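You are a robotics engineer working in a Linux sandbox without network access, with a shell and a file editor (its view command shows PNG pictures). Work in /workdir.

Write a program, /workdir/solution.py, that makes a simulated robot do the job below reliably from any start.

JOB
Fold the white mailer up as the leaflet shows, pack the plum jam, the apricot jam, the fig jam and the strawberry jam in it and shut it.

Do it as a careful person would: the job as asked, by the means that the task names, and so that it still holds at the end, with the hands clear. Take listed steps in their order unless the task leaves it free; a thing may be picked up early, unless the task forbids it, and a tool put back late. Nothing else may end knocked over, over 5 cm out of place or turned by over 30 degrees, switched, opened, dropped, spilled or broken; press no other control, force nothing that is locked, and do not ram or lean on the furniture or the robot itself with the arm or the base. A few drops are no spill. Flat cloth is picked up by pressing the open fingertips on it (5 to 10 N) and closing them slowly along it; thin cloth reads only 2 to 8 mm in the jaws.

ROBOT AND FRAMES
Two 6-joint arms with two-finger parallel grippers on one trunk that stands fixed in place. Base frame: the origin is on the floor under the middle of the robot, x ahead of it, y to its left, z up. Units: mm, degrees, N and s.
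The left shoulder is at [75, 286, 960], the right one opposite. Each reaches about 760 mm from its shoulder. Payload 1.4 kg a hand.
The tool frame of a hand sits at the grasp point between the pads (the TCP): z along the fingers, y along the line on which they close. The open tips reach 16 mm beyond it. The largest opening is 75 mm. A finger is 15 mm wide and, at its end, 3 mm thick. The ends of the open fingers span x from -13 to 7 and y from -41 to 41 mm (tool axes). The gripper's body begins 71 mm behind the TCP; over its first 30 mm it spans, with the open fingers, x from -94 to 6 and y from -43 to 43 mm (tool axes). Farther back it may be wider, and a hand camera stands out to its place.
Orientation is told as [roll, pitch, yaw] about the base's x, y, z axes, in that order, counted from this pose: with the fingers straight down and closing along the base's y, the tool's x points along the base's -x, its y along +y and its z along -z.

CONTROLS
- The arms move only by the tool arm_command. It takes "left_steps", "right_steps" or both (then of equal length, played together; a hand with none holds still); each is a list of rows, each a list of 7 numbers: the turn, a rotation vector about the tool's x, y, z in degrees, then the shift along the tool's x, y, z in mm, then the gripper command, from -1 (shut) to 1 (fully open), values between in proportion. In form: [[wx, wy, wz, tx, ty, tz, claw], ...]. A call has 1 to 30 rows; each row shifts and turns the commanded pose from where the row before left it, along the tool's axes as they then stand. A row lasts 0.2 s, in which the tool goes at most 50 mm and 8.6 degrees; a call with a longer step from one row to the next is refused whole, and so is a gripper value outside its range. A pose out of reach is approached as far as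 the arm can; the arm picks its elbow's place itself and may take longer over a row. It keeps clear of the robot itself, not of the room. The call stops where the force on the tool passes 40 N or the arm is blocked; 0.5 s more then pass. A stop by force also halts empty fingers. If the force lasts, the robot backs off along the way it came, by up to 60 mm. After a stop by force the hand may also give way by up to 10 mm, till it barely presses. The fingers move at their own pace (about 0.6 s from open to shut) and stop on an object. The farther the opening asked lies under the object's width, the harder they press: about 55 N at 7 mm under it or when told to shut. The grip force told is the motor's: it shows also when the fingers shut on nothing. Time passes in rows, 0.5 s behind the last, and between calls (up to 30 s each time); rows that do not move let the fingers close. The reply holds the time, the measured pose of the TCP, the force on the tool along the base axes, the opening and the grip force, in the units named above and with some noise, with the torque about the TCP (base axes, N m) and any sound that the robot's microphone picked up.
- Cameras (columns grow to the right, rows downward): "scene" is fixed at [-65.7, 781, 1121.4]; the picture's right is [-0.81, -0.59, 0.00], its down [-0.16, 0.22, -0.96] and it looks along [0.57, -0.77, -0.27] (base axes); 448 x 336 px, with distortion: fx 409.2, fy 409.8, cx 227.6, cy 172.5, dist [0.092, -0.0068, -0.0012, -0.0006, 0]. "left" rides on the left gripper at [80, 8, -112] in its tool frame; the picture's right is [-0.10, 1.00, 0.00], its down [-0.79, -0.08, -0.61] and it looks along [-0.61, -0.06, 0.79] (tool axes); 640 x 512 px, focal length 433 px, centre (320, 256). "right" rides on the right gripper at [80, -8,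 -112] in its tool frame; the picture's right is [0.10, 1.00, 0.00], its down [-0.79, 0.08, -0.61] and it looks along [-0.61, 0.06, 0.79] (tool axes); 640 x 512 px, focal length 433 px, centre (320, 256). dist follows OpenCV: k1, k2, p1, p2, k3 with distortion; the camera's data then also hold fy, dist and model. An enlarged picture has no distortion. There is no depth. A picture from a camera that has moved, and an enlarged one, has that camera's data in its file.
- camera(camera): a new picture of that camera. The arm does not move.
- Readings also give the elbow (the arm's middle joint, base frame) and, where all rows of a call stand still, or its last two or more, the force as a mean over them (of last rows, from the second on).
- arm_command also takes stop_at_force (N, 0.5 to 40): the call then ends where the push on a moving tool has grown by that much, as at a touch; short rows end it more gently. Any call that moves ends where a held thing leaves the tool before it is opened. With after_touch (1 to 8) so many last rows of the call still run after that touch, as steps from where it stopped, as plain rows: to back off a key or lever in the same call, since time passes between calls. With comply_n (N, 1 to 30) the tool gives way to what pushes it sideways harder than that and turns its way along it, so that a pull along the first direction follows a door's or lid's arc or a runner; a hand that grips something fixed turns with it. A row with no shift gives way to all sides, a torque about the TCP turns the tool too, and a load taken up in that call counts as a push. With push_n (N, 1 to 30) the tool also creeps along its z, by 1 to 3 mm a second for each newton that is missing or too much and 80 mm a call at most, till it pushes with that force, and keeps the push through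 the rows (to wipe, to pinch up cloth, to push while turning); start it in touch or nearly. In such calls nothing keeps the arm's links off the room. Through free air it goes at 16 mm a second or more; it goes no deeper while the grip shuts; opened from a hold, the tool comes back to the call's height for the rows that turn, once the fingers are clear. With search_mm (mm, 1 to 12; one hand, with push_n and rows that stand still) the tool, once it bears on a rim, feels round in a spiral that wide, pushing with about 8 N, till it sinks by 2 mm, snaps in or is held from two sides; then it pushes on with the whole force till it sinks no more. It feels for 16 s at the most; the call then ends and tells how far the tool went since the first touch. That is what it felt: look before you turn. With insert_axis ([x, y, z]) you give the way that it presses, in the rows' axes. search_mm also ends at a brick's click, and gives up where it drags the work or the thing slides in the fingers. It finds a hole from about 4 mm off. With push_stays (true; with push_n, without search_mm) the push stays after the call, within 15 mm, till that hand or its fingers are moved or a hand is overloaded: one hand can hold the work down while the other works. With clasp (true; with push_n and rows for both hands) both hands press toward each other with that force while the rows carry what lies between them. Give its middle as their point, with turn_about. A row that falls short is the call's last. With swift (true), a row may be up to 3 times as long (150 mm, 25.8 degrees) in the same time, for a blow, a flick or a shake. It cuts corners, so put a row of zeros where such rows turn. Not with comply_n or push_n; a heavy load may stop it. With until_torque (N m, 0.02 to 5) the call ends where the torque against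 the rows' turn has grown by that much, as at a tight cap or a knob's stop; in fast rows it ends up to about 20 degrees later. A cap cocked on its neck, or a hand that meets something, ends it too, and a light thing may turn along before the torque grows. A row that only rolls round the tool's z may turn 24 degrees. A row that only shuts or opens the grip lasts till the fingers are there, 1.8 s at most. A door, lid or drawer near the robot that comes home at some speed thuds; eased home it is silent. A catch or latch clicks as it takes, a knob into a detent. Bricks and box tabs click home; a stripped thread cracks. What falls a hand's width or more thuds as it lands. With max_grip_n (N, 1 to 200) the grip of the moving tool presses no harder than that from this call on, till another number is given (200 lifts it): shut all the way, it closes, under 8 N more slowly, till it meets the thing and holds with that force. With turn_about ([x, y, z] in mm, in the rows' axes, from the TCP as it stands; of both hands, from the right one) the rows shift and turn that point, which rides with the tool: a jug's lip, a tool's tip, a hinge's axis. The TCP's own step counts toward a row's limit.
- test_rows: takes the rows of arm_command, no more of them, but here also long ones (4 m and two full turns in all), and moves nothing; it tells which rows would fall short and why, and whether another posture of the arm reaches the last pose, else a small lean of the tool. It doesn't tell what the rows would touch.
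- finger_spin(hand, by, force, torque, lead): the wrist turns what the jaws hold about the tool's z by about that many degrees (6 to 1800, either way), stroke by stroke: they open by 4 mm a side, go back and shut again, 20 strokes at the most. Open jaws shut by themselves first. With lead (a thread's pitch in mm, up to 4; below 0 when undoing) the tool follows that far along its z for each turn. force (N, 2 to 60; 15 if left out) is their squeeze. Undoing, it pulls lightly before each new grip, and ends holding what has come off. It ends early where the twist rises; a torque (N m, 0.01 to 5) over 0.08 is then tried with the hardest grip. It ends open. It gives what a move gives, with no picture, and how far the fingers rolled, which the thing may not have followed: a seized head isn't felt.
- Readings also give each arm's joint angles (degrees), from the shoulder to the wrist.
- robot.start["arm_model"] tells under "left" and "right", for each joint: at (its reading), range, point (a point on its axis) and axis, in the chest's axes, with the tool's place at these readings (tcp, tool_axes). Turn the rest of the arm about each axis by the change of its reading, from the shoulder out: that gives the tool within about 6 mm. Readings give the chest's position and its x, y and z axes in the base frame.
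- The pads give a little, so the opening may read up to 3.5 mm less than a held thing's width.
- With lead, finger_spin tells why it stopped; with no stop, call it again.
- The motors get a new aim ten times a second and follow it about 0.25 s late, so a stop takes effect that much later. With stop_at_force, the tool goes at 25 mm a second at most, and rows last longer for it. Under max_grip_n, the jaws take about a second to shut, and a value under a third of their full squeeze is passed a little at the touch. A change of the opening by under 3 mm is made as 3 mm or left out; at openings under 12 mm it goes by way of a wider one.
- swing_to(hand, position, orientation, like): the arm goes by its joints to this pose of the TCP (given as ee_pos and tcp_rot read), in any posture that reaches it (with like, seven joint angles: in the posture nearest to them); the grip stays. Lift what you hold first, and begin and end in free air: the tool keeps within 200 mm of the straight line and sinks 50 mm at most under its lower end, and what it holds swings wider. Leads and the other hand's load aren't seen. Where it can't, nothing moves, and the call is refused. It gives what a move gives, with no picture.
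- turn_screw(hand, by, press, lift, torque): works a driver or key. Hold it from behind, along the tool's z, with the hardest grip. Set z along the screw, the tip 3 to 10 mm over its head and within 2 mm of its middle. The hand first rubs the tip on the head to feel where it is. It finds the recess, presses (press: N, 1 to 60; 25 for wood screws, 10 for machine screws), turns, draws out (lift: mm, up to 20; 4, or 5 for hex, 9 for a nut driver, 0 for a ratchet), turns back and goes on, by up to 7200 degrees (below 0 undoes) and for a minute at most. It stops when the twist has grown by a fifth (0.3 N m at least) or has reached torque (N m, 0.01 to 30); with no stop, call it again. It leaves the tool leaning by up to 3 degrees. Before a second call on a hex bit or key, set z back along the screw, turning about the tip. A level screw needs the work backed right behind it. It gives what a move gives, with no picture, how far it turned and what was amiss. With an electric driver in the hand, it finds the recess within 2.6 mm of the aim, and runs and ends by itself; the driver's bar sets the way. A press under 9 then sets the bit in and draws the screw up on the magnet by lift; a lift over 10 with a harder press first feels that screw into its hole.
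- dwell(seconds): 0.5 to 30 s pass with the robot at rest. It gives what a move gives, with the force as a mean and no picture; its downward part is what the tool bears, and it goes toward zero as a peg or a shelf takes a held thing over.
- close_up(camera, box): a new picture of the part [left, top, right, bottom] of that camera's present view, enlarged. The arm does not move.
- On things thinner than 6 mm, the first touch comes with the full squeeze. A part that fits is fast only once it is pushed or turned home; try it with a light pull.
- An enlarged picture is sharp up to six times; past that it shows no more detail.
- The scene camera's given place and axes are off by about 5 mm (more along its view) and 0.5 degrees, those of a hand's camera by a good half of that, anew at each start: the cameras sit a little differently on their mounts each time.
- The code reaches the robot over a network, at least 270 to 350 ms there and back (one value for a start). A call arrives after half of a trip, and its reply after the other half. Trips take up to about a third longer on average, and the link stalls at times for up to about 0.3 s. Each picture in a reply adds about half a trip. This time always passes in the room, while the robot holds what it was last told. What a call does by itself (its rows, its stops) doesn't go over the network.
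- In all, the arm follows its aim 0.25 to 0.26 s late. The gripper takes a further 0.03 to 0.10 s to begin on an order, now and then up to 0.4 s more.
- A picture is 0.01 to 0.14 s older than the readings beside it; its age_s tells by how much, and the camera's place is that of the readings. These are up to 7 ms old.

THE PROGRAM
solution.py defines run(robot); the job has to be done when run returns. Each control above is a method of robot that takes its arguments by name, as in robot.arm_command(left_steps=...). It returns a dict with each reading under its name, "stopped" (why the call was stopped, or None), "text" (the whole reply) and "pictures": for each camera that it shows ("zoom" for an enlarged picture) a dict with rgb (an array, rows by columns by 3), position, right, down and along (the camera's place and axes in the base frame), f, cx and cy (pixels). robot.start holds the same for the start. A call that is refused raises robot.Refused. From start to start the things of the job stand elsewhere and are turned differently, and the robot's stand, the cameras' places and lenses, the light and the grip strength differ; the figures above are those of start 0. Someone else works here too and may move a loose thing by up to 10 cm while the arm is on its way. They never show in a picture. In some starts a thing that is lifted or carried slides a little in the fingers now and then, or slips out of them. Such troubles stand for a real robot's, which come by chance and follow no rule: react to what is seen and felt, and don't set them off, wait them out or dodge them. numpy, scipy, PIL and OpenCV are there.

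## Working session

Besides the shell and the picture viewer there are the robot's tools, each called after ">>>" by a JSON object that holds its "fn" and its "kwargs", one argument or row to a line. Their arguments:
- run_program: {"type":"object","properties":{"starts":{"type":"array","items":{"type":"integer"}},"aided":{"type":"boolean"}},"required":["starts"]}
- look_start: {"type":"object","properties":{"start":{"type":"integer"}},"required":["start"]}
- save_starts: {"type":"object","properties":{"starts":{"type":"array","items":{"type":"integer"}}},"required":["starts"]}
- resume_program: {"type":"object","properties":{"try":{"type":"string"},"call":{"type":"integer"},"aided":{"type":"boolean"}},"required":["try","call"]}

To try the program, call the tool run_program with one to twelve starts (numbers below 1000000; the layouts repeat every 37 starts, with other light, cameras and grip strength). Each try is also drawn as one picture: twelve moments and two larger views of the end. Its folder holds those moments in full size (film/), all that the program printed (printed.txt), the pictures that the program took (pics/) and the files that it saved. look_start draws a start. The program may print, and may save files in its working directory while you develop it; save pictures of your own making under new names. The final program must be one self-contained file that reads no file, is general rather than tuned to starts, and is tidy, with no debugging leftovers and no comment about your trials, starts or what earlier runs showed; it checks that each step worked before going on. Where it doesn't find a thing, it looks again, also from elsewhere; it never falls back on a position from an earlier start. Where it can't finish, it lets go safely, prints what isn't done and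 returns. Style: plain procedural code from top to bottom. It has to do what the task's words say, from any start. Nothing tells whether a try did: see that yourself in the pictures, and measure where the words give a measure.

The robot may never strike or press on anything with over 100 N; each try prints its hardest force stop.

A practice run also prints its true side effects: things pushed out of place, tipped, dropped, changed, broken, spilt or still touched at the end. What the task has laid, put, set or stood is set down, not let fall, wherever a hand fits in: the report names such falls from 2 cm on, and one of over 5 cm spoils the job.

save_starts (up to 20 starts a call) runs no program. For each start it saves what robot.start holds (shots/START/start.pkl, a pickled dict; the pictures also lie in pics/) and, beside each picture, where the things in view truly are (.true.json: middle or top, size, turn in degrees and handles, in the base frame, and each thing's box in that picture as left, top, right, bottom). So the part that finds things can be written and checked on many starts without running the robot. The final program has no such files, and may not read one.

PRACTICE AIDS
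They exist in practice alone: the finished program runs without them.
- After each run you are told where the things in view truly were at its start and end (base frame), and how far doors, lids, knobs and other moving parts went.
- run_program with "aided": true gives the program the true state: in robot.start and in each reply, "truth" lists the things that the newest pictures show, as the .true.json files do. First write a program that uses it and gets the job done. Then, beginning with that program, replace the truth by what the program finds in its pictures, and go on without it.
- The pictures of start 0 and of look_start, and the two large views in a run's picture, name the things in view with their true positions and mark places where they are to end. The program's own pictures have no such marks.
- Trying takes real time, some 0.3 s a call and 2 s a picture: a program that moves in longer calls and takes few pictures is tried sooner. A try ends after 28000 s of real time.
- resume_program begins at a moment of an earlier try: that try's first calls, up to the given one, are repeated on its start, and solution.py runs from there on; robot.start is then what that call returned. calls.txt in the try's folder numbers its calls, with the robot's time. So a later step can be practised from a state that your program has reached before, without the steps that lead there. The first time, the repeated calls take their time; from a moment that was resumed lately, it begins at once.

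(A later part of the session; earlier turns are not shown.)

```bash
cd /workdir && cat src/c_est.py src/d_move.py
```

```text
# ---------------------------------------------------------------- what is known, and how well
# One vector S.x with its covariance S.P holds, for each arm, how the true joints differ from their readings and
# how the camera sits; then the mailer's place on the table and the angle of each crease.

OFFSET, FLEX, SLACK, LAG, PLAY, MOUNT = (np.arange(a, b) for a, b in ((0, 6), (6, 10), (10, 12), (12, 18), (18, 24), (24, 30)))
ARM = {'left': np.arange(30), 'right': 30 + np.arange(30)}
BOX = 60 + np.arange(3)
FOLD = {name: 63 + k for k, name in enumerate(CREASES)}
PLAY_SPREAD = 0.22
ARM_SPREAD = np.r_[[1.5, 2, 2, 2, 2, 2], [0.15, 0.3, 0.6, 0.6], [0.4, 0.4], [0.25] + [0.1] * 5, [PLAY_SPREAD] * 6,
                   [2.5, 2, 3, 0.3, 0.3, 0.3]]


def begin_estimate():
    S.x = np.zeros(63 + len(CREASES))
    S.x[BOX] = 420, 200, 0
    S.P = np.diag(np.r_[ARM_SPREAD, ARM_SPREAD, [200, 200, 90], np.zeros(len(CREASES))] ** 2)


def expect(index, value, spread):
    """Replaces what was known about these numbers."""
    S.x[index] = value
    S.P[index, :] = 0
    S.P[:, index] = 0
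    S.P[index, index] = np.square(spread)


def doubt(index, spread):
    S.P[index, index] += np.square(spread)


def folds(x):
    return {name: x[k] for name, k in FOLD.items()}


def fold(name):
    return S.x[FOLD[name]]


def spread(name):
    return np.sqrt(S.P[FOLD[name], FOLD[name]])


def box_frame(x):
    return np.array([*x[BOX[:2]], TABLE]), rot(x[BOX[2]] * UP)


def world(point):
    origin, A = box_frame(S.x)
    return origin + np.asarray(point, float) @ A.T


def joint_error(x, hand, load, way):
    """True minus read joint angles, under these gravity torques and after moving this way."""
    a = x[ARM[hand]]
    return (a[OFFSET] + a[PLAY] + a[LAG] * way + np.r_[0, a[FLEX], 0] * load
            + np.r_[0, 0, 0, a[SLACK], 0] * np.tanh(load / 0.1))


def read_joints(hand):
    roll, pitch, yaw = S.reading[hand + '_tcp_rot']
    R = rot([0, 0, yaw]) @ rot([0, pitch, 0]) @ rot([roll, 0, 0]) @ tool_axes(0)
    return joints_for(hand, np.array(S.reading[hand + '_ee_pos'], float), R)[0]


def true_pose(hand):
    q = read_joints(hand)
    return chain(hand, q + joint_error(S.x, hand, gravity(hand, q), S.way[hand]))[:2]


def gap(hand):
    return S.reading[hand + '_finger_gap']


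def update(residuals, prior, free, scale, noise):
    """Moves S.x to where it best explains residuals(x), outliers aside; returns the covariance there."""
    mean, P = prior
    free = free[np.diag(P)[free] > 1e-8]
    for _ in range(2):
        r = residuals(S.x)
        J = np.zeros((len(r), len(mean)))
        for k in free:
            x = S.x.copy()
            x[k] += 0.01
            J[:, k] = (residuals(x) - r) / 0.01
        weighted = J.T / (noise ** 2 * (1 + (r / scale) ** 2))
        posterior = np.linalg.solve(np.eye(len(mean)) + P @ weighted @ J, P)
        S.x = mean + posterior @ weighted @ (J @ (S.x - mean) - r)
    return (posterior + posterior.T) / 2


# ---------------------------------------------------------------- pictures

FINGER = np.array([(x, y, z) for z, back, thick in ((16, -4, 3), (-11, -23, 7), (-37, -42, 18), (-51, -58, 25), (-62, -75, 25))
                   for x in (back, 6) for y in (0, thick)], float)


def camera_mount(x, hand):
    """The camera's place and its right, down and along axes in the tool's frame."""
    s = SIDE[hand]
    along = np.array([-0.6095, -0.0597 * s, 0.7906])
    right = np.array([-0.0975 * s, 0.9952, 0.0])
    a = x[ARM[hand]][MOUNT]
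    return a[:3] + [80, 7.85 * s, -111.45], rot(a[3:]) @ np.column_stack([right, np.cross(along, right), along])


def camera_pose(x, view):
    p, R = chain(view.hand, view.q + joint_error(x, view.hand, view.load, view.way))[:2]
    place, axes = camera_mount(x, view.hand)
    return p + R @ place, R @ axes


def project(view, camera, points):
    local = (points - camera[0]) @ camera[1]
    return view.centre + view.f * local[..., :2] / np.maximum(local[..., 2:], 1.0)


def rays(view, camera, pixels):
    flat = (pixels - view.centre) / view.f
    return np.concatenate([flat, np.ones_like(flat[..., :1])], axis=-1) @ camera[1].T


def sample(image, pixels):
    """The image's values at these pixels, zero beyond its border."""
    pixels = np.float32(pixels)
    if not len(pixels):
        return np.zeros(pixels.shape[:-1] + image.shape[2:])
    values = cv2.remap(image, pixels.reshape(len(pixels), -1, 2), None, cv2.INTER_LINEAR)
    return values.reshape(pixels.shape[:-1] + image.shape[2:])


def make_view(hand, picture):
    """A hand camera's picture with the state of the arms."""
    q, other = read_joints(hand), OTHER[hand]
    return prepared(SimpleNamespace(hand=hand, q=q, load=gravity(hand, q), way=S.way[hand].copy(), gap=gap(hand), rgb=picture['rgb'],
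                                    f=picture['f'], centre=np.array([picture['cx'], picture['cy']]) - 0.5,
                                    other=bulk(other, *true_pose(other), gap(other))))


def prepared(view):
    """Adds to a view where neither hand hides anything, and its log brightness and warmth."""
    view.clear = np.ones(view.rgb.shape[:2], np.float32)
    view.clear[385:] = 0
    for s in (1, -1):
        finger = project(view, camera_mount(S.x, view.hand), (FINGER + [0, view.gap / 2, 0]) * [1, s, 1])
        for k in range(0, len(FINGER) - 4, 4):
            cv2.fillConvexPoly(view.clear, cv2.convexHull(np.int32(finger[k:k + 8])), 0)
    camera = camera_pose(S.x, view)
    for ball, pixel in zip(view.other, project(view, camera, view.other[:, :3])):
        depth = (ball[:3] - camera[0]) @ camera[1][:, 2]
        if depth > 40:
            cv2.circle(view.clear, np.int32(pixel).tolist(), int((ball[3] + 4) * view.f / depth), 0, -1)
    view.clear = cv2.erode(view.clear, np.ones((15, 15)), borderValue=0)
    logs = np.log(cv2.GaussianBlur(view.rgb.astype(np.float32), (0, 0), 0.7) + 12)
    bright = logs.mean(axis=2)
    view.tones = np.dstack([bright - np.percentile(bright[:385], 92), logs[..., 0] - logs[..., 2]])
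    return view


def look(hand):
    return make_view(hand, S.robot.camera(camera=hand)['pictures'][hand])


def fit_fingertips(views):
    """Finds how the camera sits on its gripper from where the open fingertips show in these views."""
    view = views[0]
    grey = np.percentile([v.rgb.mean(axis=2) for v in views], 70, axis=0).astype(np.float32)
    tips = np.array([[5.7, s * (view.gap / 2 + 2), 15.6] for s in (1, -1)])
    seen = []
    for u, v in np.int32(project(view, camera_mount(S.x, view.hand), tips)) - 25:
        patch = cv2.resize(grey[v:v + 60, u:u + 50], None, fx=4, fy=4)
        dark = patch < (np.percentile(patch[-30:], 10) + np.median(patch[:40])) / 2
        labels = cv2.connectedComponents(np.uint8(dark))[1]
        rows, columns = np.nonzero(labels == np.bincount(labels[-8:][dark[-8:]], minlength=1).argmax())
        seen.append([u + columns[rows < rows.min() + 10].mean() / 4 - 0.4, v + rows.min() / 4 - 0.5])
    S.P = update(lambda x: (project(view, camera_mount(x, view.hand), tips) - seen).ravel(),
                 (S.x, S.P), ARM[view.hand][MOUNT], 25, 1.0)


def panel_poses(x):
    origin, A = box_frame(x)
    frames = panel_frames(folds(x))
    return np.array([A @ frames[name][0] for name in PANELS]), np.array([origin + A @ frames[name][1] for name in PANELS])


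def on_panels(poses, panel, points):
    return np.einsum('nij,nj->ni', poses[0][panel], points) + poses[1][panel]


def first_panel(poses, eye, directions):
    """For each ray the number of the panel that it meets first, or -1, and how far along the ray that is."""
    starts = np.einsum('kj,kji->ki', eye - poses[1], poses[0])[:, None]
    along = directions @ poses[0]
    depth = -starts[..., 2] / np.where(np.abs(along[..., 2]) < 1e-9, 1e-9, along[..., 2])
    cell = np.int32(np.clip((starts[..., :2] + depth[..., None] * along[..., :2] + [130.25, 230.25]) * 2, 0, [859, 919]))
    depth[(RASTER[cell[..., 1], cell[..., 0]] != np.arange(len(PANELS))[:, None]) | (depth < 0)] = np.inf
    return np.where(np.isfinite(depth.min(axis=0)), depth.argmin(axis=0), -1), depth.min(axis=0)


def outline(x, view, whole=False):
    """The places where the view should show white card end, at the table or at a brown cut edge.

    Each has its panel, its point there, its pixel and the picture's direction away from the white.
    With whole, those that the gripper hides or that lie beyond the picture are kept.
    """
    camera, poses = camera_pose(x, view), panel_poses(x)
    panel, cut = EDGES[:, 0].astype(int), EDGES[:, 5] > 0
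    facing = np.sign(np.sum((camera[0] - poses[1]) * poses[0][:, :, 2], axis=1))
    near = np.c_[EDGES[:, 1:3], facing[panel] * CARD / 2]
    far, outward = near * [1, 1, -1], np.c_[EDGES[:, 3:5], np.zeros(len(EDGES))]

    def pixels(points):
        return project(view, camera, on_panels(poses, panel, points))

    def first(at):
        return first_panel(poses, camera[0], rays(view, camera, at))

    at, behind = pixels(near), pixels(far)
    normal = (pixels(near + np.cross(outward, UP)) - at)[:, ::-1] * [1, -1]
    normal /= np.linalg.norm(normal, axis=1, keepdims=True) + 1e-9
    normal *= np.sign(np.sum(normal * (pixels(near + outward) - at), axis=1, keepdims=True))
    stripe = cut & (np.sum((behind - at) * normal, axis=1) > 1.5)
    depth = (on_panels(poses, panel, near) - camera[0]) @ camera[1][:, 2]
    middle = (at + behind) / 2
    shown = (depth > 30) & (first(middle)[1] > depth - 1.5)
    inside, inside_depth = first(middle - 4 * normal)
    outside, outside_depth = first(np.where(stripe[:, None], behind, middle) + 4 * normal)
    own = shown & (inside == panel) & (stripe & (outside_depth > depth - 6) | (outside < 0))
    beyond = shown & stripe & (outside >= 0) & (outside_depth > depth + 6)
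    panel, points = np.r_[panel[own], panel[beyond]], np.r_[near[own], far[beyond]]
    at, normal = np.r_[at[own], behind[beyond]], np.r_[normal[own], -normal[beyond]]
    use = whole | (sample(view.clear, at) > 0.99)
    return SimpleNamespace(panel=panel[use], points=points[use], at=at[use], normal=normal[use])


def contrast(view, at, normal):
    """How much the picture turns from white to brown or dark across these places; 1 is a clear edge."""
    (bright, warm), (bright_out, warm_out) = (np.moveaxis(sample(view.tones, at + d * normal), -1, 0) for d in (-1.5, 1.5))
    white = np.clip((0.55 - np.minimum(warm, sample(view.tones, at - 3.5 * normal)[..., 1])) / 0.2, 0, 1) * np.clip((bright + 1.3) / 0.4, 0, 1)
    return white * np.maximum((warm_out - warm) / 0.25 + np.clip(bright - bright_out - 0.1, 0, 0.5), 0)


def contrast_along(view, edges, steps):
    normal = edges.normal[:, None]
    return contrast(view, edges.at[:, None] + steps[:, None] * normal, normal)


def support(x, view):
    """How well the view bears this state out: outline that shows counts for it, outline that does not against it."""
    edges = outline(x, view)
    if not len(edges.at):
        return 0.0
    steps = np.arange(-3.0, 3.1)
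    return np.sum((np.minimum(contrast_along(view, edges, steps), 1) * (1 - 0.1 * np.abs(steps))).max(axis=1) - 0.35)


def search_pose(view, span, turn):
    """The mailer's pose, within span and turn of the estimate, whose outline the view shows best."""
    camera, edges = camera_pose(S.x, view), outline(S.x, view, whole=True)
    origin = box_frame(S.x)[0]
    points = on_panels(panel_poses(S.x), edges.panel, edges.points) - origin
    bins = np.degrees(np.arctan2(edges.normal[:, 1], edges.normal[:, 0]))
    pixels = np.dstack(np.meshgrid(np.arange(0.0, 640), np.arange(0.0, 386)))
    maps = [np.minimum(contrast(view, pixels, heading(a)[:2]), 1) * view.clear[:386] for a in range(0, 360, 30)]
    best = np.zeros(3)
    for cell, spans, turns in ((span / 9, span, turn), (span / 30, span / 6, min(span / 15, turn))):
        blur = int(cell * view.f / np.linalg.norm(origin - camera[0])) // 2 * 2 + 3
        wide = np.pad([(cv2.blur(cv2.dilate(m, np.ones((blur, blur))), (blur, blur)) - 0.35) * view.clear[:386] for m in maps],
                      ((0, 0), (1, 1), (1, 1)))
        shifts = best[:2] + np.reshape(np.meshgrid(*[np.arange(-spans, spans + 0.01, cell)] * 2), (2, -1)).T
        results = []
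        for angle in best[2] + np.linspace(-turns, turns, 2 * int(turns / cell * 2.5) + 1):
            at = project(view, camera, origin + points @ rot(angle * UP).T + np.c_[shifts, np.zeros(len(shifts))][:, None])
            at = np.int32(np.clip(at + 1.5, 0, [641, 387]))
            scores = wide[np.int32(np.round((bins - angle) / 30)) % 12, at[..., 1], at[..., 0]].sum(axis=1)
            scores -= 6 * (np.sum(shifts ** 2, axis=1) / span ** 2 + (angle / turn) ** 2)
            results.append((scores.max(), *shifts[scores.argmax()], angle))
        best = np.array(max(results)[1:])
    return S.x[BOX] + best


def search_fold(view, k, mean, spread):
    """The angle of one crease that the view bears out best."""
    def score(angle):
        x = S.x.copy()
        x[k] = angle
        return support(x, view) - ((angle - mean) / spread) ** 2

    reach = min(3 * spread, 110)
    return max(mean + np.linspace(-reach, reach, 2 * int(reach / 2.5) + 1), key=score)


def match_edges(view, reach):
    """Finds the mailer's outline within reach pixels of where it should be."""
    edges = outline(S.x, view)
    edges.tried = edges.panel
    if len(edges.at) < 15:
        return None
    steps = np.arange(-reach - 0.5, reach + 0.51, 0.5)
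    line = contrast_along(view, edges, steps)
    k, rows = (np.minimum(line, 1.5) + 0.1 * line - 0.3 * np.abs(steps) / reach)[:, 1:-1].argmax(axis=1) + 1, np.arange(len(line))
    before, peak, after = line[rows, k - 1], line[rows, k], line[rows, k + 1]
    offset = steps[k] + 0.25 * np.clip((before - after) / np.minimum(before - 2 * peak + after, -1e-6), -2, 2)
    edges.at += offset[:, None] * edges.normal
    for name in ('panel', 'points', 'at', 'normal'):
        setattr(edges, name, getattr(edges, name)[peak > 0.35])
    return edges if len(edges.at) >= 12 else None


def edge_residuals(x, view, edges):
    at = project(view, camera_pose(x, view), on_panels(panel_poses(x), edges.panel, edges.points))
    return np.sum((at - edges.at) * edges.normal, axis=1)


def jump_to(view, pose, free):
    """Moves the estimate till the view shows the mailer as at this pose; returns the prior that goes with that.

    Where the errors of the arm cannot explain so long a jump, the mailer has been moved.
    """
    corners = np.array([[u, v, z] for u in (-80, 120) for v in (-120, 120) for z in (0.0, 60.0)])

    def corner_places(x):
        (origin, A), (eye, axes) = box_frame(x), camera_pose(x, view)
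        return ((origin + corners @ A.T - eye) @ axes).ravel()

    mean, P = S.x, S.P.copy()
    found = mean.copy()
    found[BOX] = pose
    for moved in (False, True):
        S.x = found
        P[BOX, BOX] += moved * np.square([60.0, 60.0, 15.0])
        update(lambda x: corner_places(x) - corner_places(found), (mean, P), free, 1e3, 2.0)
        jump = (S.x - mean)[free]
        if jump @ np.linalg.pinv(P[np.ix_(free, free)]) @ jump < 25:
            break
    return mean, P


def fit_view(view, span=20.0, turn=6.0):
    """Refines the estimate by one view, searching within span and turn of it.

    Returns the share of the outline in view that fits. A crease that was in doubt stays so unless its panel fits.
    """
    free = np.r_[ARM[view.hand], BOX, list(FOLD.values())]
    unsure = [name for name in CREASES if spread(name) > 3]
    mean, P = prior = jump_to(view, search_pose(view, span, turn), free)
    for reach in (10, 6, 3):
        edges = match_edges(view, reach)
        if edges is None:
            return 0.0
        S.P = update(lambda x: edge_residuals(x, view, edges), prior, free, max(reach / 3, 1.2), max(reach / 2, 2.5))
        for k in [FOLD[name] for name in unsure if reach == 10]:
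            S.x[k] = search_fold(view, k, mean[k], np.sqrt(P[k, k]))
    fitting = edges.panel[np.abs(edge_residuals(S.x, view, edges)) < 2]
    for name in unsure:
        k = FOLD[name]
        if np.isin(fitting, family(name)).sum() < max(5, 0.4 * np.isin(edges.tried, family(name)).sum()):
            expect(k, mean[k], np.sqrt(P[k, k]))
    return len(fitting) / max(len(edges.tried), 40)


def best_fit(view, searches):
    """Fits a view by one (start, span, turn) after another till it fits well, and keeps the best; tells whether that is good enough."""
    x, P = S.x, S.P
    best = (0.4, x, P)
    for start, span, turn in searches:
        S.x, S.P = x.copy(), P.copy()
        S.x[BOX] = start
        share = fit_view(view, span, turn)
        if share > best[0] + 0.12 * (best[1] is not x):
            best = (share, S.x, S.P)
        if best[0] > 0.6:
            break
    S.x, S.P = best[1:]
    return S.x is not x


# ---------------------------------------------------------------- moving

def aim(pose, grip, force=(0, 0, 0), off=(0, 0, TIP), shut=False):
    """A way point: the true pose, the opening, and the force to give there at a point of the tool.

    With shut the jaws are told to close all the way, and the opening is the one that they should stop at.
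    """
    return SimpleNamespace(p=np.asarray(pose[0], float), R=pose[1], grip=grip, force=np.asarray(force, float),
                           off=np.asarray(off, float), shut=shut)


def at(point, axes, grip=0.0, finger=0, force=(0, 0, 0), shut=False):
    """A way point told in the mailer's frame: where the fingertips are, or the inner edge of one of them."""
    A = box_frame(S.x)[1]
    R = A @ axes
    off = [0, finger * (grip / 2 + 0.7), TIP]
    return aim((world(point) - R @ off, R), grip, A @ np.asarray(force, float), off, shut)


def on(panel, angles, point, axes, grip, force=(0, 0, 0), shut=False):
    """A way point that rides with a panel when the creases stand at these angles; told as for the flat blank."""
    R, t = panel_frames({**folds(S.x), **angles})[panel]
    return at(t + R @ np.asarray(point, float), R @ axes, grip, 0, force, shut)


def shifted(point, shift):
    return aim((point.p + shift, point.R), point.grip, shut=point.shut)


def take_reading(reply):
    """Keeps a reply, and follows the way that each joint last moved and what that does to its play."""
    S.reading = reply
    S.clicked |= 'click' in reply['text']
    for hand in SIDE:
        q = read_joints(hand)
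        kept = np.ones(len(S.x))
        kept[ARM[hand][PLAY]] = np.exp(-np.abs(q - S.joints[hand]) / 30)
        S.x = S.x * kept
        S.P = S.P * np.outer(kept, kept) + np.diag((1 - kept ** 2) * PLAY_SPREAD ** 2)
        S.way[hand] = np.clip(S.way[hand] + (q - S.joints[hand]) / 0.4, -1, 1)
        S.joints[hand] = q


def felt(hand):
    return np.linalg.norm(S.reading[hand + '_contact_force'])


def squeeze(hand):
    return S.reading[hand + '_finger_force']


def forget_aim(hand):
    """After a stop the commanded pose is no longer known, and is reckoned from the readings."""
    q = read_joints(hand)
    p, _, points, axes = chain(hand, q)
    load = torques(points, axes, p, S.reading[hand + '_contact_force']) + axes @ S.reading[hand + '_ft_torque']
    S.command[hand], S.reckoned[hand] = chain(hand, q - MOTOR_GIVE * load)[:2], True
    S.aim[hand] = aim(true_pose(hand), S.aim[hand].grip, shut=S.aim[hand].shut)


def claw(point):
    return -1.0 if point.shut else float(np.clip(point.grip / 37.5 - 1, -1, 1))


def rows_through(hand, points):
    """Rows for arm_command, with the arm's errors and its give under each point's force allowed for."""
    rows, way, last = [], S.way[hand], joints_for(hand, S.aim[hand].p, S.aim[hand].R)[0]
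    for point in points:
        q = joints_for(hand, point.p, point.R)[0]
        way, last = np.clip(way + (q - last) / 0.4, -1, 1), q
        give = np.degrees(torques(*chain(hand, q)[2:], point.p + point.R @ point.off, point.force) / JOINT_STIFFNESS)
        p, R = chain(hand, q - joint_error(S.x, hand, gravity(hand, q), way) + give + FRICTION_LAG * way)[:2]
        p0, R0 = S.command[hand]
        turn, shift = rot_vector(R0.T @ R), p - p0
        count = int(max(np.linalg.norm(turn) / 8.5, np.linalg.norm(shift) / 49)) + 1
        for k in range(count):
            rows.append([*(turn / count).tolist(), *((R0 @ rot(turn * k / count)).T @ shift / count).tolist(), claw(point)])
        S.command[hand], S.aim[hand] = (p, R), point
    return rows


def between(last, points, step):
    """The way points with straight steps of at most this length filled in."""
    out = []
    for point in points:
        turn = rot_vector(last.R.T @ point.R)
        count = int(max(np.linalg.norm(point.p - last.p) / step, np.linalg.norm(turn) / min(7, step / 2),
                        np.linalg.norm(point.force - last.force) / 3)) + 1
        for share in np.arange(1, count + 1) / count:
            p, grip, force, off = (a + (b - a) * share for a, b in (
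                (last.p, point.p), (last.grip, point.grip), (last.force, point.force), (last.off, point.off)))
            out.append(aim((p, last.R @ rot(turn * share)), grip, force, off, point.shut))
        last = point
    return out


def drive(ways, step=30.0, rest=1, grip_limit=None):
    """Takes one hand or both through their way points, with some rows of rest at the end.

    A hand that holds the mailer down takes up its push again after a stop. Card that comes out of the jaws is no
    reason to give up, as long as no jar is being carried.
    """
    ways = {hand: between(S.aim[hand], points, step) for hand, points in ways.items()}
    if min(margin(hand, point.p, point.R) for hand, points in ways.items() for point in points) < -1:
        raise Upset('a way point is out of reach')
    count = max(map(len, ways.values())) + rest
    ways = {hand: points + points[-1:] * (count - len(points)) for hand, points in ways.items()}
    done = 0
    while done < count:
        for hand, point in S.holding.items():
            if hand not in ways and S.aim[hand] is not point:
                take_reading(S.robot.arm_command(**{hand + '_steps': rows_through(hand, [point])}))
        rows = {hand + '_steps': rows_through(hand, points[done:done + 24])[:30] for hand, points in ways.items()}
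        length = max(map(len, rows.values()))
        for own in rows.values():
            own += [[0.0] * 6 + own[-1][6:]] * (length - len(own))
        take_reading(S.robot.arm_command(**rows, **({'max_grip_n': grip_limit} if grip_limit else {})))
        if not S.reading['stopped'] and 'out of reach' not in S.reading['text']:
            done += 24
            continue
        for hand in SIDE:
            forget_aim(hand)
        row = re.search(r'stopped in row (\d+).*left the tool', S.reading['text'])
        if S.carrying or not row:
            raise Upset('the arm was stopped')
        done += max(int(row[1]) - 1, 1)


def move(hand, points, step=30.0, rest=1, grip_limit=None):
    drive({hand: points}, step, rest, grip_limit)


def set_jaws(hand, opening, grip_limit=200, shut=False, rows=4):
    """Moves the jaws alone."""
    last = S.aim[hand]
    S.aim[hand] = aim((last.p, last.R), opening, last.force, last.off, shut)
    take_reading(S.robot.arm_command(**{hand + '_steps': [[0.0] * 6 + [claw(S.aim[hand])]] * rows}, max_grip_n=grip_limit))


# ---------------------------------------------------------------- choosing postures and ways

def card_points(x):
    return on_panels(panel_poses(x), SPOTS[:, 0].astype(int), np.c_[SPOTS[:, 1:], np.zeros(len(SPOTS))])


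def bulks(hand, points):
    return np.vstack([bulk(hand, point.p, point.R, point.grip) for point in points])


def to_things(points):
    """How far these points are from the robot's stand, the leaflet beyond the blank, the tray and the jars."""
    height = points[:, 2] - TABLE
    gaps = [np.maximum(points[:, 0] - 130, height - 130), S.far + 0.3 * height - points[:, 0]]
    if S.tray is not None:
        gaps.append(np.maximum(np.abs((points - S.tray[0]) @ S.tray[1])[:, :2].max(axis=1) - 90, height - 12))
    gaps += [np.maximum(np.linalg.norm(points[:, :2] - jar, axis=1) - 28, height - 56) for jar in S.jars]
    return np.min(gaps, axis=0)


def room(hand, point, card, other=None, first=FINGERS):
    """The room that the hand has at a way point. The fingers may touch the card unless first is 0.

    Where the hand presses down, how far that is from the table's edge counts as room too.
    """
    balls = bulk(hand, point.p, point.R, point.grip)
    places, gaps = balls[:, :3], to_things(balls[:, :3])
    gaps[first:] = np.min([gaps[first:], places[first:, 2] - TABLE - 2, cdist(places[first:], card).min(axis=1)], axis=0)
    if other is not None:
        gaps = np.minimum(gaps, (cdist(places, other[:, :3]) - other[:, 3]).min(axis=1) - 32)
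    pressing = [point.p[0] + point.R[0] @ [point.off[0], s * point.grip / 2, point.off[2]] - S.edge for s in (1, -1) if point.force[2] < -10]
    return min([np.min(gaps - balls[:, 3]), *pressing])


def easiest(hand, point, options, keys, other=None, further=lambda P: []):
    """Plans a stroke: of the (cost, option) pairs it takes the one whose key way points are best reached and have room.

    point(option, ...) makes the stroke's way points; keys and further list some, given that function with the option
    filled in. At the further ones the card will have moved. A score of 14 is the best; under 0 the stroke may well fail.
    """
    card, best = card_points(S.x), (-15.0, 0, options[0][1])
    for cost, option in sorted(options, key=lambda pair: pair[0]):
        if 14 - cost <= best[0]:
            break
        P, reach, tight = partial(point, option), 14, 0
        checks = [(key, card) for key in keys(P)] + [(key, [[0, 0, 0]]) for key in further(P)]
        for key, _ in checks:
            spare = margin(hand, key.p, key.R)
            reach = min(reach, spare - 3 * max(4 - spare, 0))
            if reach - cost <= best[0]:
                break
        for key, obstacle in checks:
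            if reach + tight - cost <= best[0]:
                break
            tight = min(tight, room(hand, key, obstacle, other) - 8)
        if reach + tight - cost > best[0]:
            best = (reach + tight - cost, cost, option)
    P = partial(point, best[2])
    return SimpleNamespace(hand=hand, score=best[0] + 0.6 * best[1], option=best[2], point=P, bulk=bulks(hand, keys(P) + further(P)))


def other_hand(hand):
    return bulks(OTHER[hand], [S.aim[OTHER[hand]]])


def swing(hand, start, end):
    """Way points that turn the joints evenly from one way point to another."""
    first, last = joints_for(hand, start.p, start.R)[0], joints_for(hand, end.p, end.R)[0]
    count = int(np.abs(last - first).max() / 5) + 1
    return [aim(chain(hand, q)[:2], end.grip, shut=end.shut) for q in np.linspace(first, last, count + 1)[1:-1]] + [end]


def go(hand, point, rest=1):
    """Goes through free air to a way point, by as high a way as it takes to keep clear."""
    start, card, other, ways = S.aim[hand], card_points(S.x), other_hand(hand), []
    need = min(20, *(room(hand, end, card, other, 0) - 2 for end in (start, point)))
    for lift in (0, 40, 80, 130):
        ends = [shifted(end, UP * min(lift, max(TABLE + 90 + lift - end.p[2], 0))) for end in (start, point)]
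        if lift == 0 or min(margin(hand, end.p, end.R) for end in ends) > 0:
            way = [ends[0], *swing(hand, *ends), point] if lift else swing(hand, start, point)
            ways.append((min(room(hand, step, card, other, 0) for step in way), way))
            if ways[-1][0] >= need:
                break
    move(hand, max(ways, key=lambda pair: pair[0])[1], rest=rest)
    if S.reckoned[hand]:
        p, R = S.command[hand]
        like = np.insert(joints_for(hand, p, R)[0], 2, 0)
        try:
            take_reading(S.robot.swing_to(hand=hand, position=p.tolist(), orientation=roll_pitch_yaw(R).tolist(), like=like.tolist()))
            S.reckoned[hand] = False
        except S.robot.Refused:
            pass


def park(hand):
    s = SIDE[hand]
    point = aim((np.array([290, 470 * s, 980]), tool_axes(10 * s)), 75)
    if np.linalg.norm(S.aim[hand].p - point.p) > 30:
        go(hand, point)


def withdraw(hand):
    """Lets go of whatever the hand is at, and draws it back along its fingers and up."""
    S.holding.pop(hand, None)
    for _ in range(3):
        last = S.aim[hand] = aim(true_pose(hand), gap(hand))
        if last.p[2] > TABLE + 165:
            return
        eased = aim((last.p + 2 * UP, last.R), min(last.grip + 16, 75))
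        back = shifted(eased, 35 * UP - 35 * last.R[:, 2])
        high = shifted(back, UP * max(TABLE + 170 - back.p[2], 0))
        try:
            return move(hand, [eased] * 4 + [point for point in (back, high) if margin(hand, point.p, point.R) > 0], 12, 1, 200)
        except Upset:
            pass
```

```bash
cd /workdir && cat src/e_find.py src/f_place.py
```

```text
# ---------------------------------------------------------------- finding things

JAR_TOP = TABLE + 52
LID_RADIUS = 19.5


def vantage(hand, target, yaw, toward, lean, distance):
    """The way point from which the camera sees the target just beyond the fingertips, or nearly; angles count from outward."""
    azimuth = outward(hand, target)
    R = tool_axes(azimuth + yaw, azimuth + toward, lean)
    for nearer in range(0, 160, 20):
        p = target - nearer * heading(azimuth) - R @ (np.array([80, 0, -111]) + distance * np.array([-0.44, 0, 0.9]))
        if margin(hand, p, R) > 4 and room(hand, aim((p, R), 75), card_points(S.x), other_hand(hand), 0) > 15:
            return aim((p, R), 75)
    return None


def views_of(hand, target, postures):
    """Takes a picture of the target from each of these postures that can be had."""
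    for posture in postures:
        point = vantage(hand, target, *posture)
        if point is not None:
            go(hand, point, rest=2)
            yield look(hand)


def follow(view):
    """Fits a view near the estimate, or farther off in case the mailer has been moved."""
    return best_fit(view, [(S.x[BOX], 20, 6), (S.x[BOX], 60, 12), (S.x[BOX], 135, 30)])


def see(view):
    """Follows the mailer in a view after it has been handled."""
    doubt(BOX, (4, 4, 1.5))
    for name, k in FOLD.items():
        if abs(fold(name)) > 10 and name not in S.locked:
            S.P[k, k] = max(S.P[k, k], 2.5 ** 2)
    return follow(view)


def survey(hand, names=()):
    """Looks from above, and then from elsewhere, till the mailer and the angles of these creases have been seen."""
    if OTHER[hand] not in S.holding:
        park(OTHER[hand])
    postures = [(0, 0, 15, 310), (70, 0, 20, 290), (-70, 0, 20, 290), (0, 0, 35, 290), (60, 80, 25, 290), (-60, -80, 25, 290), (0, 0, 0, 330)]
    for view in views_of(hand, world([40, 0, 20]), postures):
        if see(view) and all(spread(name) < 5 for name in names):
            return
    raise Upset('the mailer cannot be made out')


def check(hand, angles):
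    """Sees what a stroke has made of these creases, which should now be near these angles."""
    for name, angle in angles.items():
        expect(FOLD[name], angle, 30)
    if not see(look(hand)) or any(spread(name) > 5 for name in angles):
        survey(hand, angles)


def approach(hand, start):
    """Goes to where a stroke starts, and makes sure from there that the mailer is where it was planned for."""
    if OTHER[hand] not in S.holding:
        park(OTHER[hand])
    planned = start()
    go(hand, planned, rest=2)
    if not see(look(hand)):
        survey(hand)
        go(hand, start())
    if np.linalg.norm(start().p - planned.p) > 25:
        raise Upset('the mailer has been moved')


def find_blank():
    for target in ((410, 200), (420, 320), (400, 70), (520, 200), (320, 200)):
        for view in views_of('left', np.array([*target, TABLE]), [(0, 0, 0, 330), (0, 0, 20, 330)]):
            expect(BOX, (*target, 0), (200, 200, 90))
            if best_fit(view, [((*target, azimuth), 170, 20) for azimuth in (0, 40, -40, 80, -80, 120, -120, 160, -160)]):
                if len(outline(S.x, view).at) > 120:
                    return
    raise Unfinished('the mailer was not found')


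def calibrate(hand):
    """Learns the arm's errors by looking at the flat blank in several postures; returns the views that showed it."""
    middle = world([20, 0, 0])
    middle[0] = np.clip(middle[0], 380, 450)
    if hand == 'left':
        postures = [(80, 0, 15, 240), (60, 90, 25, 240), (0, -90, 25, 240), (-80, 0, 10, 260), (-70, -90, 20, 220), (0, 90, 25, 220),
                    (0, 180, 10, 240), (0, 0, 25, 240)]
    else:
        middle[1] = min(middle[1] - 50, 200)
        postures = [(0, 0, 20, 300), (-90, 0, 30, 240), (-90, 0, 42, 220), (-50, 20, 35, 240), (50, -20, 35, 240), (90, 0, 38, 240)]
    park(OTHER[hand])
    views = [view for view in views_of(hand, middle, postures) if follow(view)]
    if len(views) < 3:
        raise Unfinished(f'the {hand} camera does not show the blank')
    fit_fingertips(views)
    return views


def find_table_edge(views):
    """The x at which the table's colour, as it shows round the blank, ends toward the robot."""
    views = views + [view for view in views_of('left', np.array([270, S.x[BOX[1]] + 150, TABLE]), [(90, 0, 0, 320)]) if follow(view)]
    xs = np.arange(100.0, 460, 4)
    x, y = np.meshgrid(xs, S.x[BOX[1]] + np.arange(-300.0, 300, 6))
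    grid, poses, votes = np.dstack([x, y, np.full_like(x, TABLE)]), panel_poses(S.x), np.zeros(len(xs))
    to_card = cdist(grid.reshape(-1, 3), card_points(S.x)).min(axis=1).reshape(x.shape)
    for view in views:
        camera, edges = camera_pose(S.x, view), outline(S.x, view)
        beside = (edges.at + 12 * edges.normal)[on_panels(poses, edges.panel, edges.points)[:, 0] > S.x[BOX[0]] - 60]
        if len(beside) > 20:
            pixels = project(view, camera, grid)
            unlike = np.abs((sample(view.tones, pixels) - np.median(sample(view.tones, beside), axis=0)) / [0.35, 0.22]).max(axis=2)
            votes += np.sum(np.clip(2 - 2 * unlike, -1, 1) * (sample(view.clear, pixels) > 0.99) * (to_card > 12), axis=0)
    return np.clip(xs[np.argmax(np.cumsum(votes[::-1])[::-1])], 140, S.x[BOX[0]] - 80)


def lid_scores(view, middle, half, cell):
    """For a grid in the plane of the jars' lids, how much each place looks like the middle of an even, yellow disc."""
    rim = int(30 / cell)
    steps = np.arange(-int(half / cell) - rim, int(half / cell) + rim + 1) * cell
    x, y = np.meshgrid(middle[0] + steps, middle[1] + steps)
    pixels = project(view, camera_pose(S.x, view), np.dstack([x, y, np.full_like(x, JAR_TOP)]))
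    colours = cv2.GaussianBlur(np.log(sample(view.rgb.astype(np.float32), pixels) + 12), (0, 0), 0.7)
    seen = np.float32(sample(view.clear, pixels) > 0.99)

    def ring(image, radius, azimuth):
        column, row = rim + np.int32(np.round(radius / cell * heading(azimuth)[:2]))
        return image[row:row + len(steps) - 2 * rim, column:column + len(steps) - 2 * rim]

    yellow, edge, yellower = colours @ np.float32([-0.7, 1, -0.3]), 0, 0
    for azimuth in range(0, 360, 12):
        core, inside, outside = (ring(colours, LID_RADIUS + d, azimuth) for d in (-8, -3, 2))
        shown = ring(seen, LID_RADIUS, azimuth) / 30
        edge += shown * (np.minimum(np.abs(inside - outside).max(axis=2) / 0.15, 1) - np.minimum(np.abs(inside - core).max(axis=2) / 0.3, 1))
        yellower += shown * np.clip((ring(yellow, LID_RADIUS - 6, azimuth) - ring(yellow, LID_RADIUS + 6, azimuth)) / 0.06, -1, 1)
    return cv2.GaussianBlur(edge * np.clip(yellower + 0.3, 0, 1), (0, 0), 1 / cell), np.dstack([x, y])[rim:-rim, rim:-rim]


def lids_in(view, middle, half, cell=1.5):
    """The middles of the jars' lids that a view shows, the clearest first."""
    scores, grid = lid_scores(view, middle, half, cell)
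    lids = []
    while scores.max() > 0.42:
        lids.append(grid[np.unravel_index(scores.argmax(), scores.shape)])
        scores[np.linalg.norm(grid - lids[-1], axis=2) < 40] = 0
    return lids


def in_mailer(lid):
    origin, A = box_frame(S.x)
    return np.all(np.abs((lid - origin[:2]) @ A[:2, :2]) < [55, 80])


def find_jars(count):
    """Looks over the right half of the table till it has seen this many jars standing outside the mailer."""
    park('left')
    S.jars = []
    for posture in ((0, 0, 0, 300), (50, 0, 15, 300), (-50, 0, 15, 300)):
        for place in ((500, -200), (450, -320), (500, -70), (600, -200), (420, 20)):
            for view in views_of('right', np.array([*place, JAR_TOP]), [posture]):
                for lid in lids_in(view, place, 270):
                    if not in_mailer(lid) and all(np.linalg.norm(lid - jar) > 40 for jar in S.jars):
                        S.jars.append(lid)
                if len(S.jars) >= count:
                    return
    raise Unfinished(f'only {len(S.jars)} of {count} jars were found')


def tray_under(jars):
    """The middle and the axes of the square tray on which the four jars stand."""
    sides = [complex(*(a - b)) for a, b in product(jars, jars) if 60 < np.linalg.norm(a - b) < 100]
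    return np.array([*np.mean(jars, axis=0), TABLE]), rot(np.angle(sum(side ** 4 for side in sides), deg=True) / 4 * UP)


# ---------------------------------------------------------------- trying again, and putting the mailer where a stroke can be done

# The flaps that can be raised from flat: a point on the crease, the way that the flap lies from there, and its depth.
FLAPS = {('wing', 1): ((186, 76.7), 90, 51.8), ('wing', -1): ((186, -76.7), -90, 51.8), 'tuck': ((231, 0), 0, 56),
         'front': ((-57.5, 0), 180, 62.5), ('inner', 1): ((0, 158), 90, 58), ('inner', -1): ((0, -158), -90, 58)}
WINGS = [('wing', 1), ('wing', -1)]


def clear_hands():
    for hand in sorted(SIDE, key=lambda hand: hand in S.holding):
        withdraw(hand)


def recover():
    """After an upset: lets go, and sees how things stand."""
    doubt(BOX, (10, 10, 4))
    for hand in SIDE:
        try:
            clear_hands()
            return survey(hand, [name for name in CREASES if spread(name) > 20])
        except Upset:
            pass


def until(done, stroke, what, tries=4):
    """Repeats a stroke, which is told the number of the try, till its work is seen to be done."""
    for attempt in range(tries):
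        if done():
            return
        try:
            stroke(attempt)
        except Upset:
            recover()
    if not done():
        raise Unfinished(what)


def moved_with(points, place):
    """Where points that ride with the mailer come to when it is put at this place: x, y and azimuth."""
    return (points - box_frame(S.x)[0]) @ rot((place[2] - S.x[BOX[2]]) * UP).T + [*place[:2], TABLE]


def leeway(card, place, inset):
    """How far the mailer would be from other things at this place, and from coming within inset of the table's edge."""
    return min(to_things(moved_with(card, place)).min(), place[0] - S.edge - inset + 8)


def route(target):
    """Places for the mailer on its way to the target, bulging out where the straight way is not clear."""
    start, card, routes = S.x[BOX], card_points(S.x), []
    way = np.array([*(target - start)[:2], wrapped(target[2] - start[2])])
    shares = np.linspace(0, 1, int(max(abs(way[2]) / 8, np.linalg.norm(way[:2]) / 30)) + 3)[:, None]
    for bulge in ((0, 0), (0, 40), (-40, 0), (40, 0), (-40, 50), (40, 50), (0, 90), (-50, 100), (50, 100)):
        places = start + shares * way + sin(180 * shares) * [*bulge, 0]
        routes.append((min(5, *(leeway(card, place, 30) for place in places[1:-1])) - np.hypot(*bulge) / 50, places))
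    return max(routes, key=lambda pair: pair[0])[1]


def handles():
    """The flaps that stand firmly enough to drag the mailer by."""
    names = ['front'] if fold('back') > 20 else [*WINGS, 'front', 'tuck']
    return [name for name in names if 55 < fold(name) < 115 and not S.packed]


def plan_drag(hand, name, places):
    crease, out, _ = FLAPS[name]

    def point(option, z=0, grip=2, shut=False, place=None):
        flip, slant, _ = option
        here = at([*crease, 22 + z], rot(slant * heading(out)) @ tool_axes(out + 90 * flip), grip, shut=shut)
        if place is None:
            return here
        return aim((moved_with(here.p, place), rot((place[2] - S.x[BOX[2]]) * UP) @ here.R), grip, shut=shut)

    counts = {max(int(len(places) * share), 2) for share in (1, 0.75, 0.5, 0.3)}
    options = [(abs(slant) / 6 + 20 * (1 - count / len(places)), (flip, slant, count))
               for flip in (1, -1) for slant in range(-36, 37, 6) for count in counts]
    return easiest(hand, point, options, lambda P: [P(0, 44), P(65, 44)],
                   further=lambda P: [P(z, place=place) for place in places[P.args[0][2] - 1:0:-2] for z in (0, 65)])


def drag(target):
    """Drags the mailer by a standing flap toward a place, as far as one grip allows."""
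    places = route(target)
    plan = max((plan_drag(hand, name, places) for hand in SIDE for name in handles()),
               key=lambda plan: plan.score + 3 * (plan.hand == 'left'))
    hand, P, places = plan.hand, plan.point, places[1:plan.option[2]]
    approach(hand, lambda: P(65, 44))
    move(hand, [P(0, 44)], 15)
    move(hand, [P(shut=True)], 15, 5, 30)
    if gap(hand) < 1.2:
        raise Upset('the jaws missed the flap')
    doubt(BOX, (30, 30, 10))
    move(hand, [P(2, shut=True, place=place) for place in places], 12, 2)
    S.x[BOX] = places[-1]
    move(hand, [P(), P(0, 40), P(0, 40), P(65, 44)], 15, 2, 200)
    check(hand, {})


def better_place(usual, planner, inset):
    """A place near the usual one at which the planner's strokes score well, or None if the present one will do."""
    x, card = S.x, card_points(S.x)
    usual = np.array([max(usual[0], S.edge + inset), *usual[1:]])

    def remoteness(place):
        return np.linalg.norm(np.array([*(place - usual)[:2], wrapped(place[2] - usual[2])]) / [45, 55, 18])

    def merit(place):
        S.x = x.copy()
        S.x[BOX] = place
        score = min(planner().score, 11)
        S.x = x
        return score - remoteness(place)

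    best, target = merit(x[BOX]) + 2.5 + min(leeway(card, x[BOX], inset), 0), None
    for steps in (product(range(-120, 121, 30), range(-120, 161, 40), range(-60, 61, 15)), product((-15, 0, 15), (-20, 0, 20), (-7, 0, 7))):
        for place in sorted((usual if target is None else target) + np.array(list(steps)), key=remoteness):
            if 11 - remoteness(place) > best and remoteness(place) < max(6 - best / 2, 3) and leeway(card, place, inset) >= 7:
                best, target = max((best, target), (merit(place), place), key=lambda pair: pair[0])
    return target


def placed_for(usual, planner, inset=45):
    """The planner's plan, after the mailer has been dragged to a better place for it if need be."""
    for _ in range(4):
        target = better_place(usual, planner, inset) if handles() else None
        if target is None:
            break
        drag(target)
    plan = planner()
    if plan.score <= -15:
        raise Upset('a stroke cannot be reached')
    return plan
```

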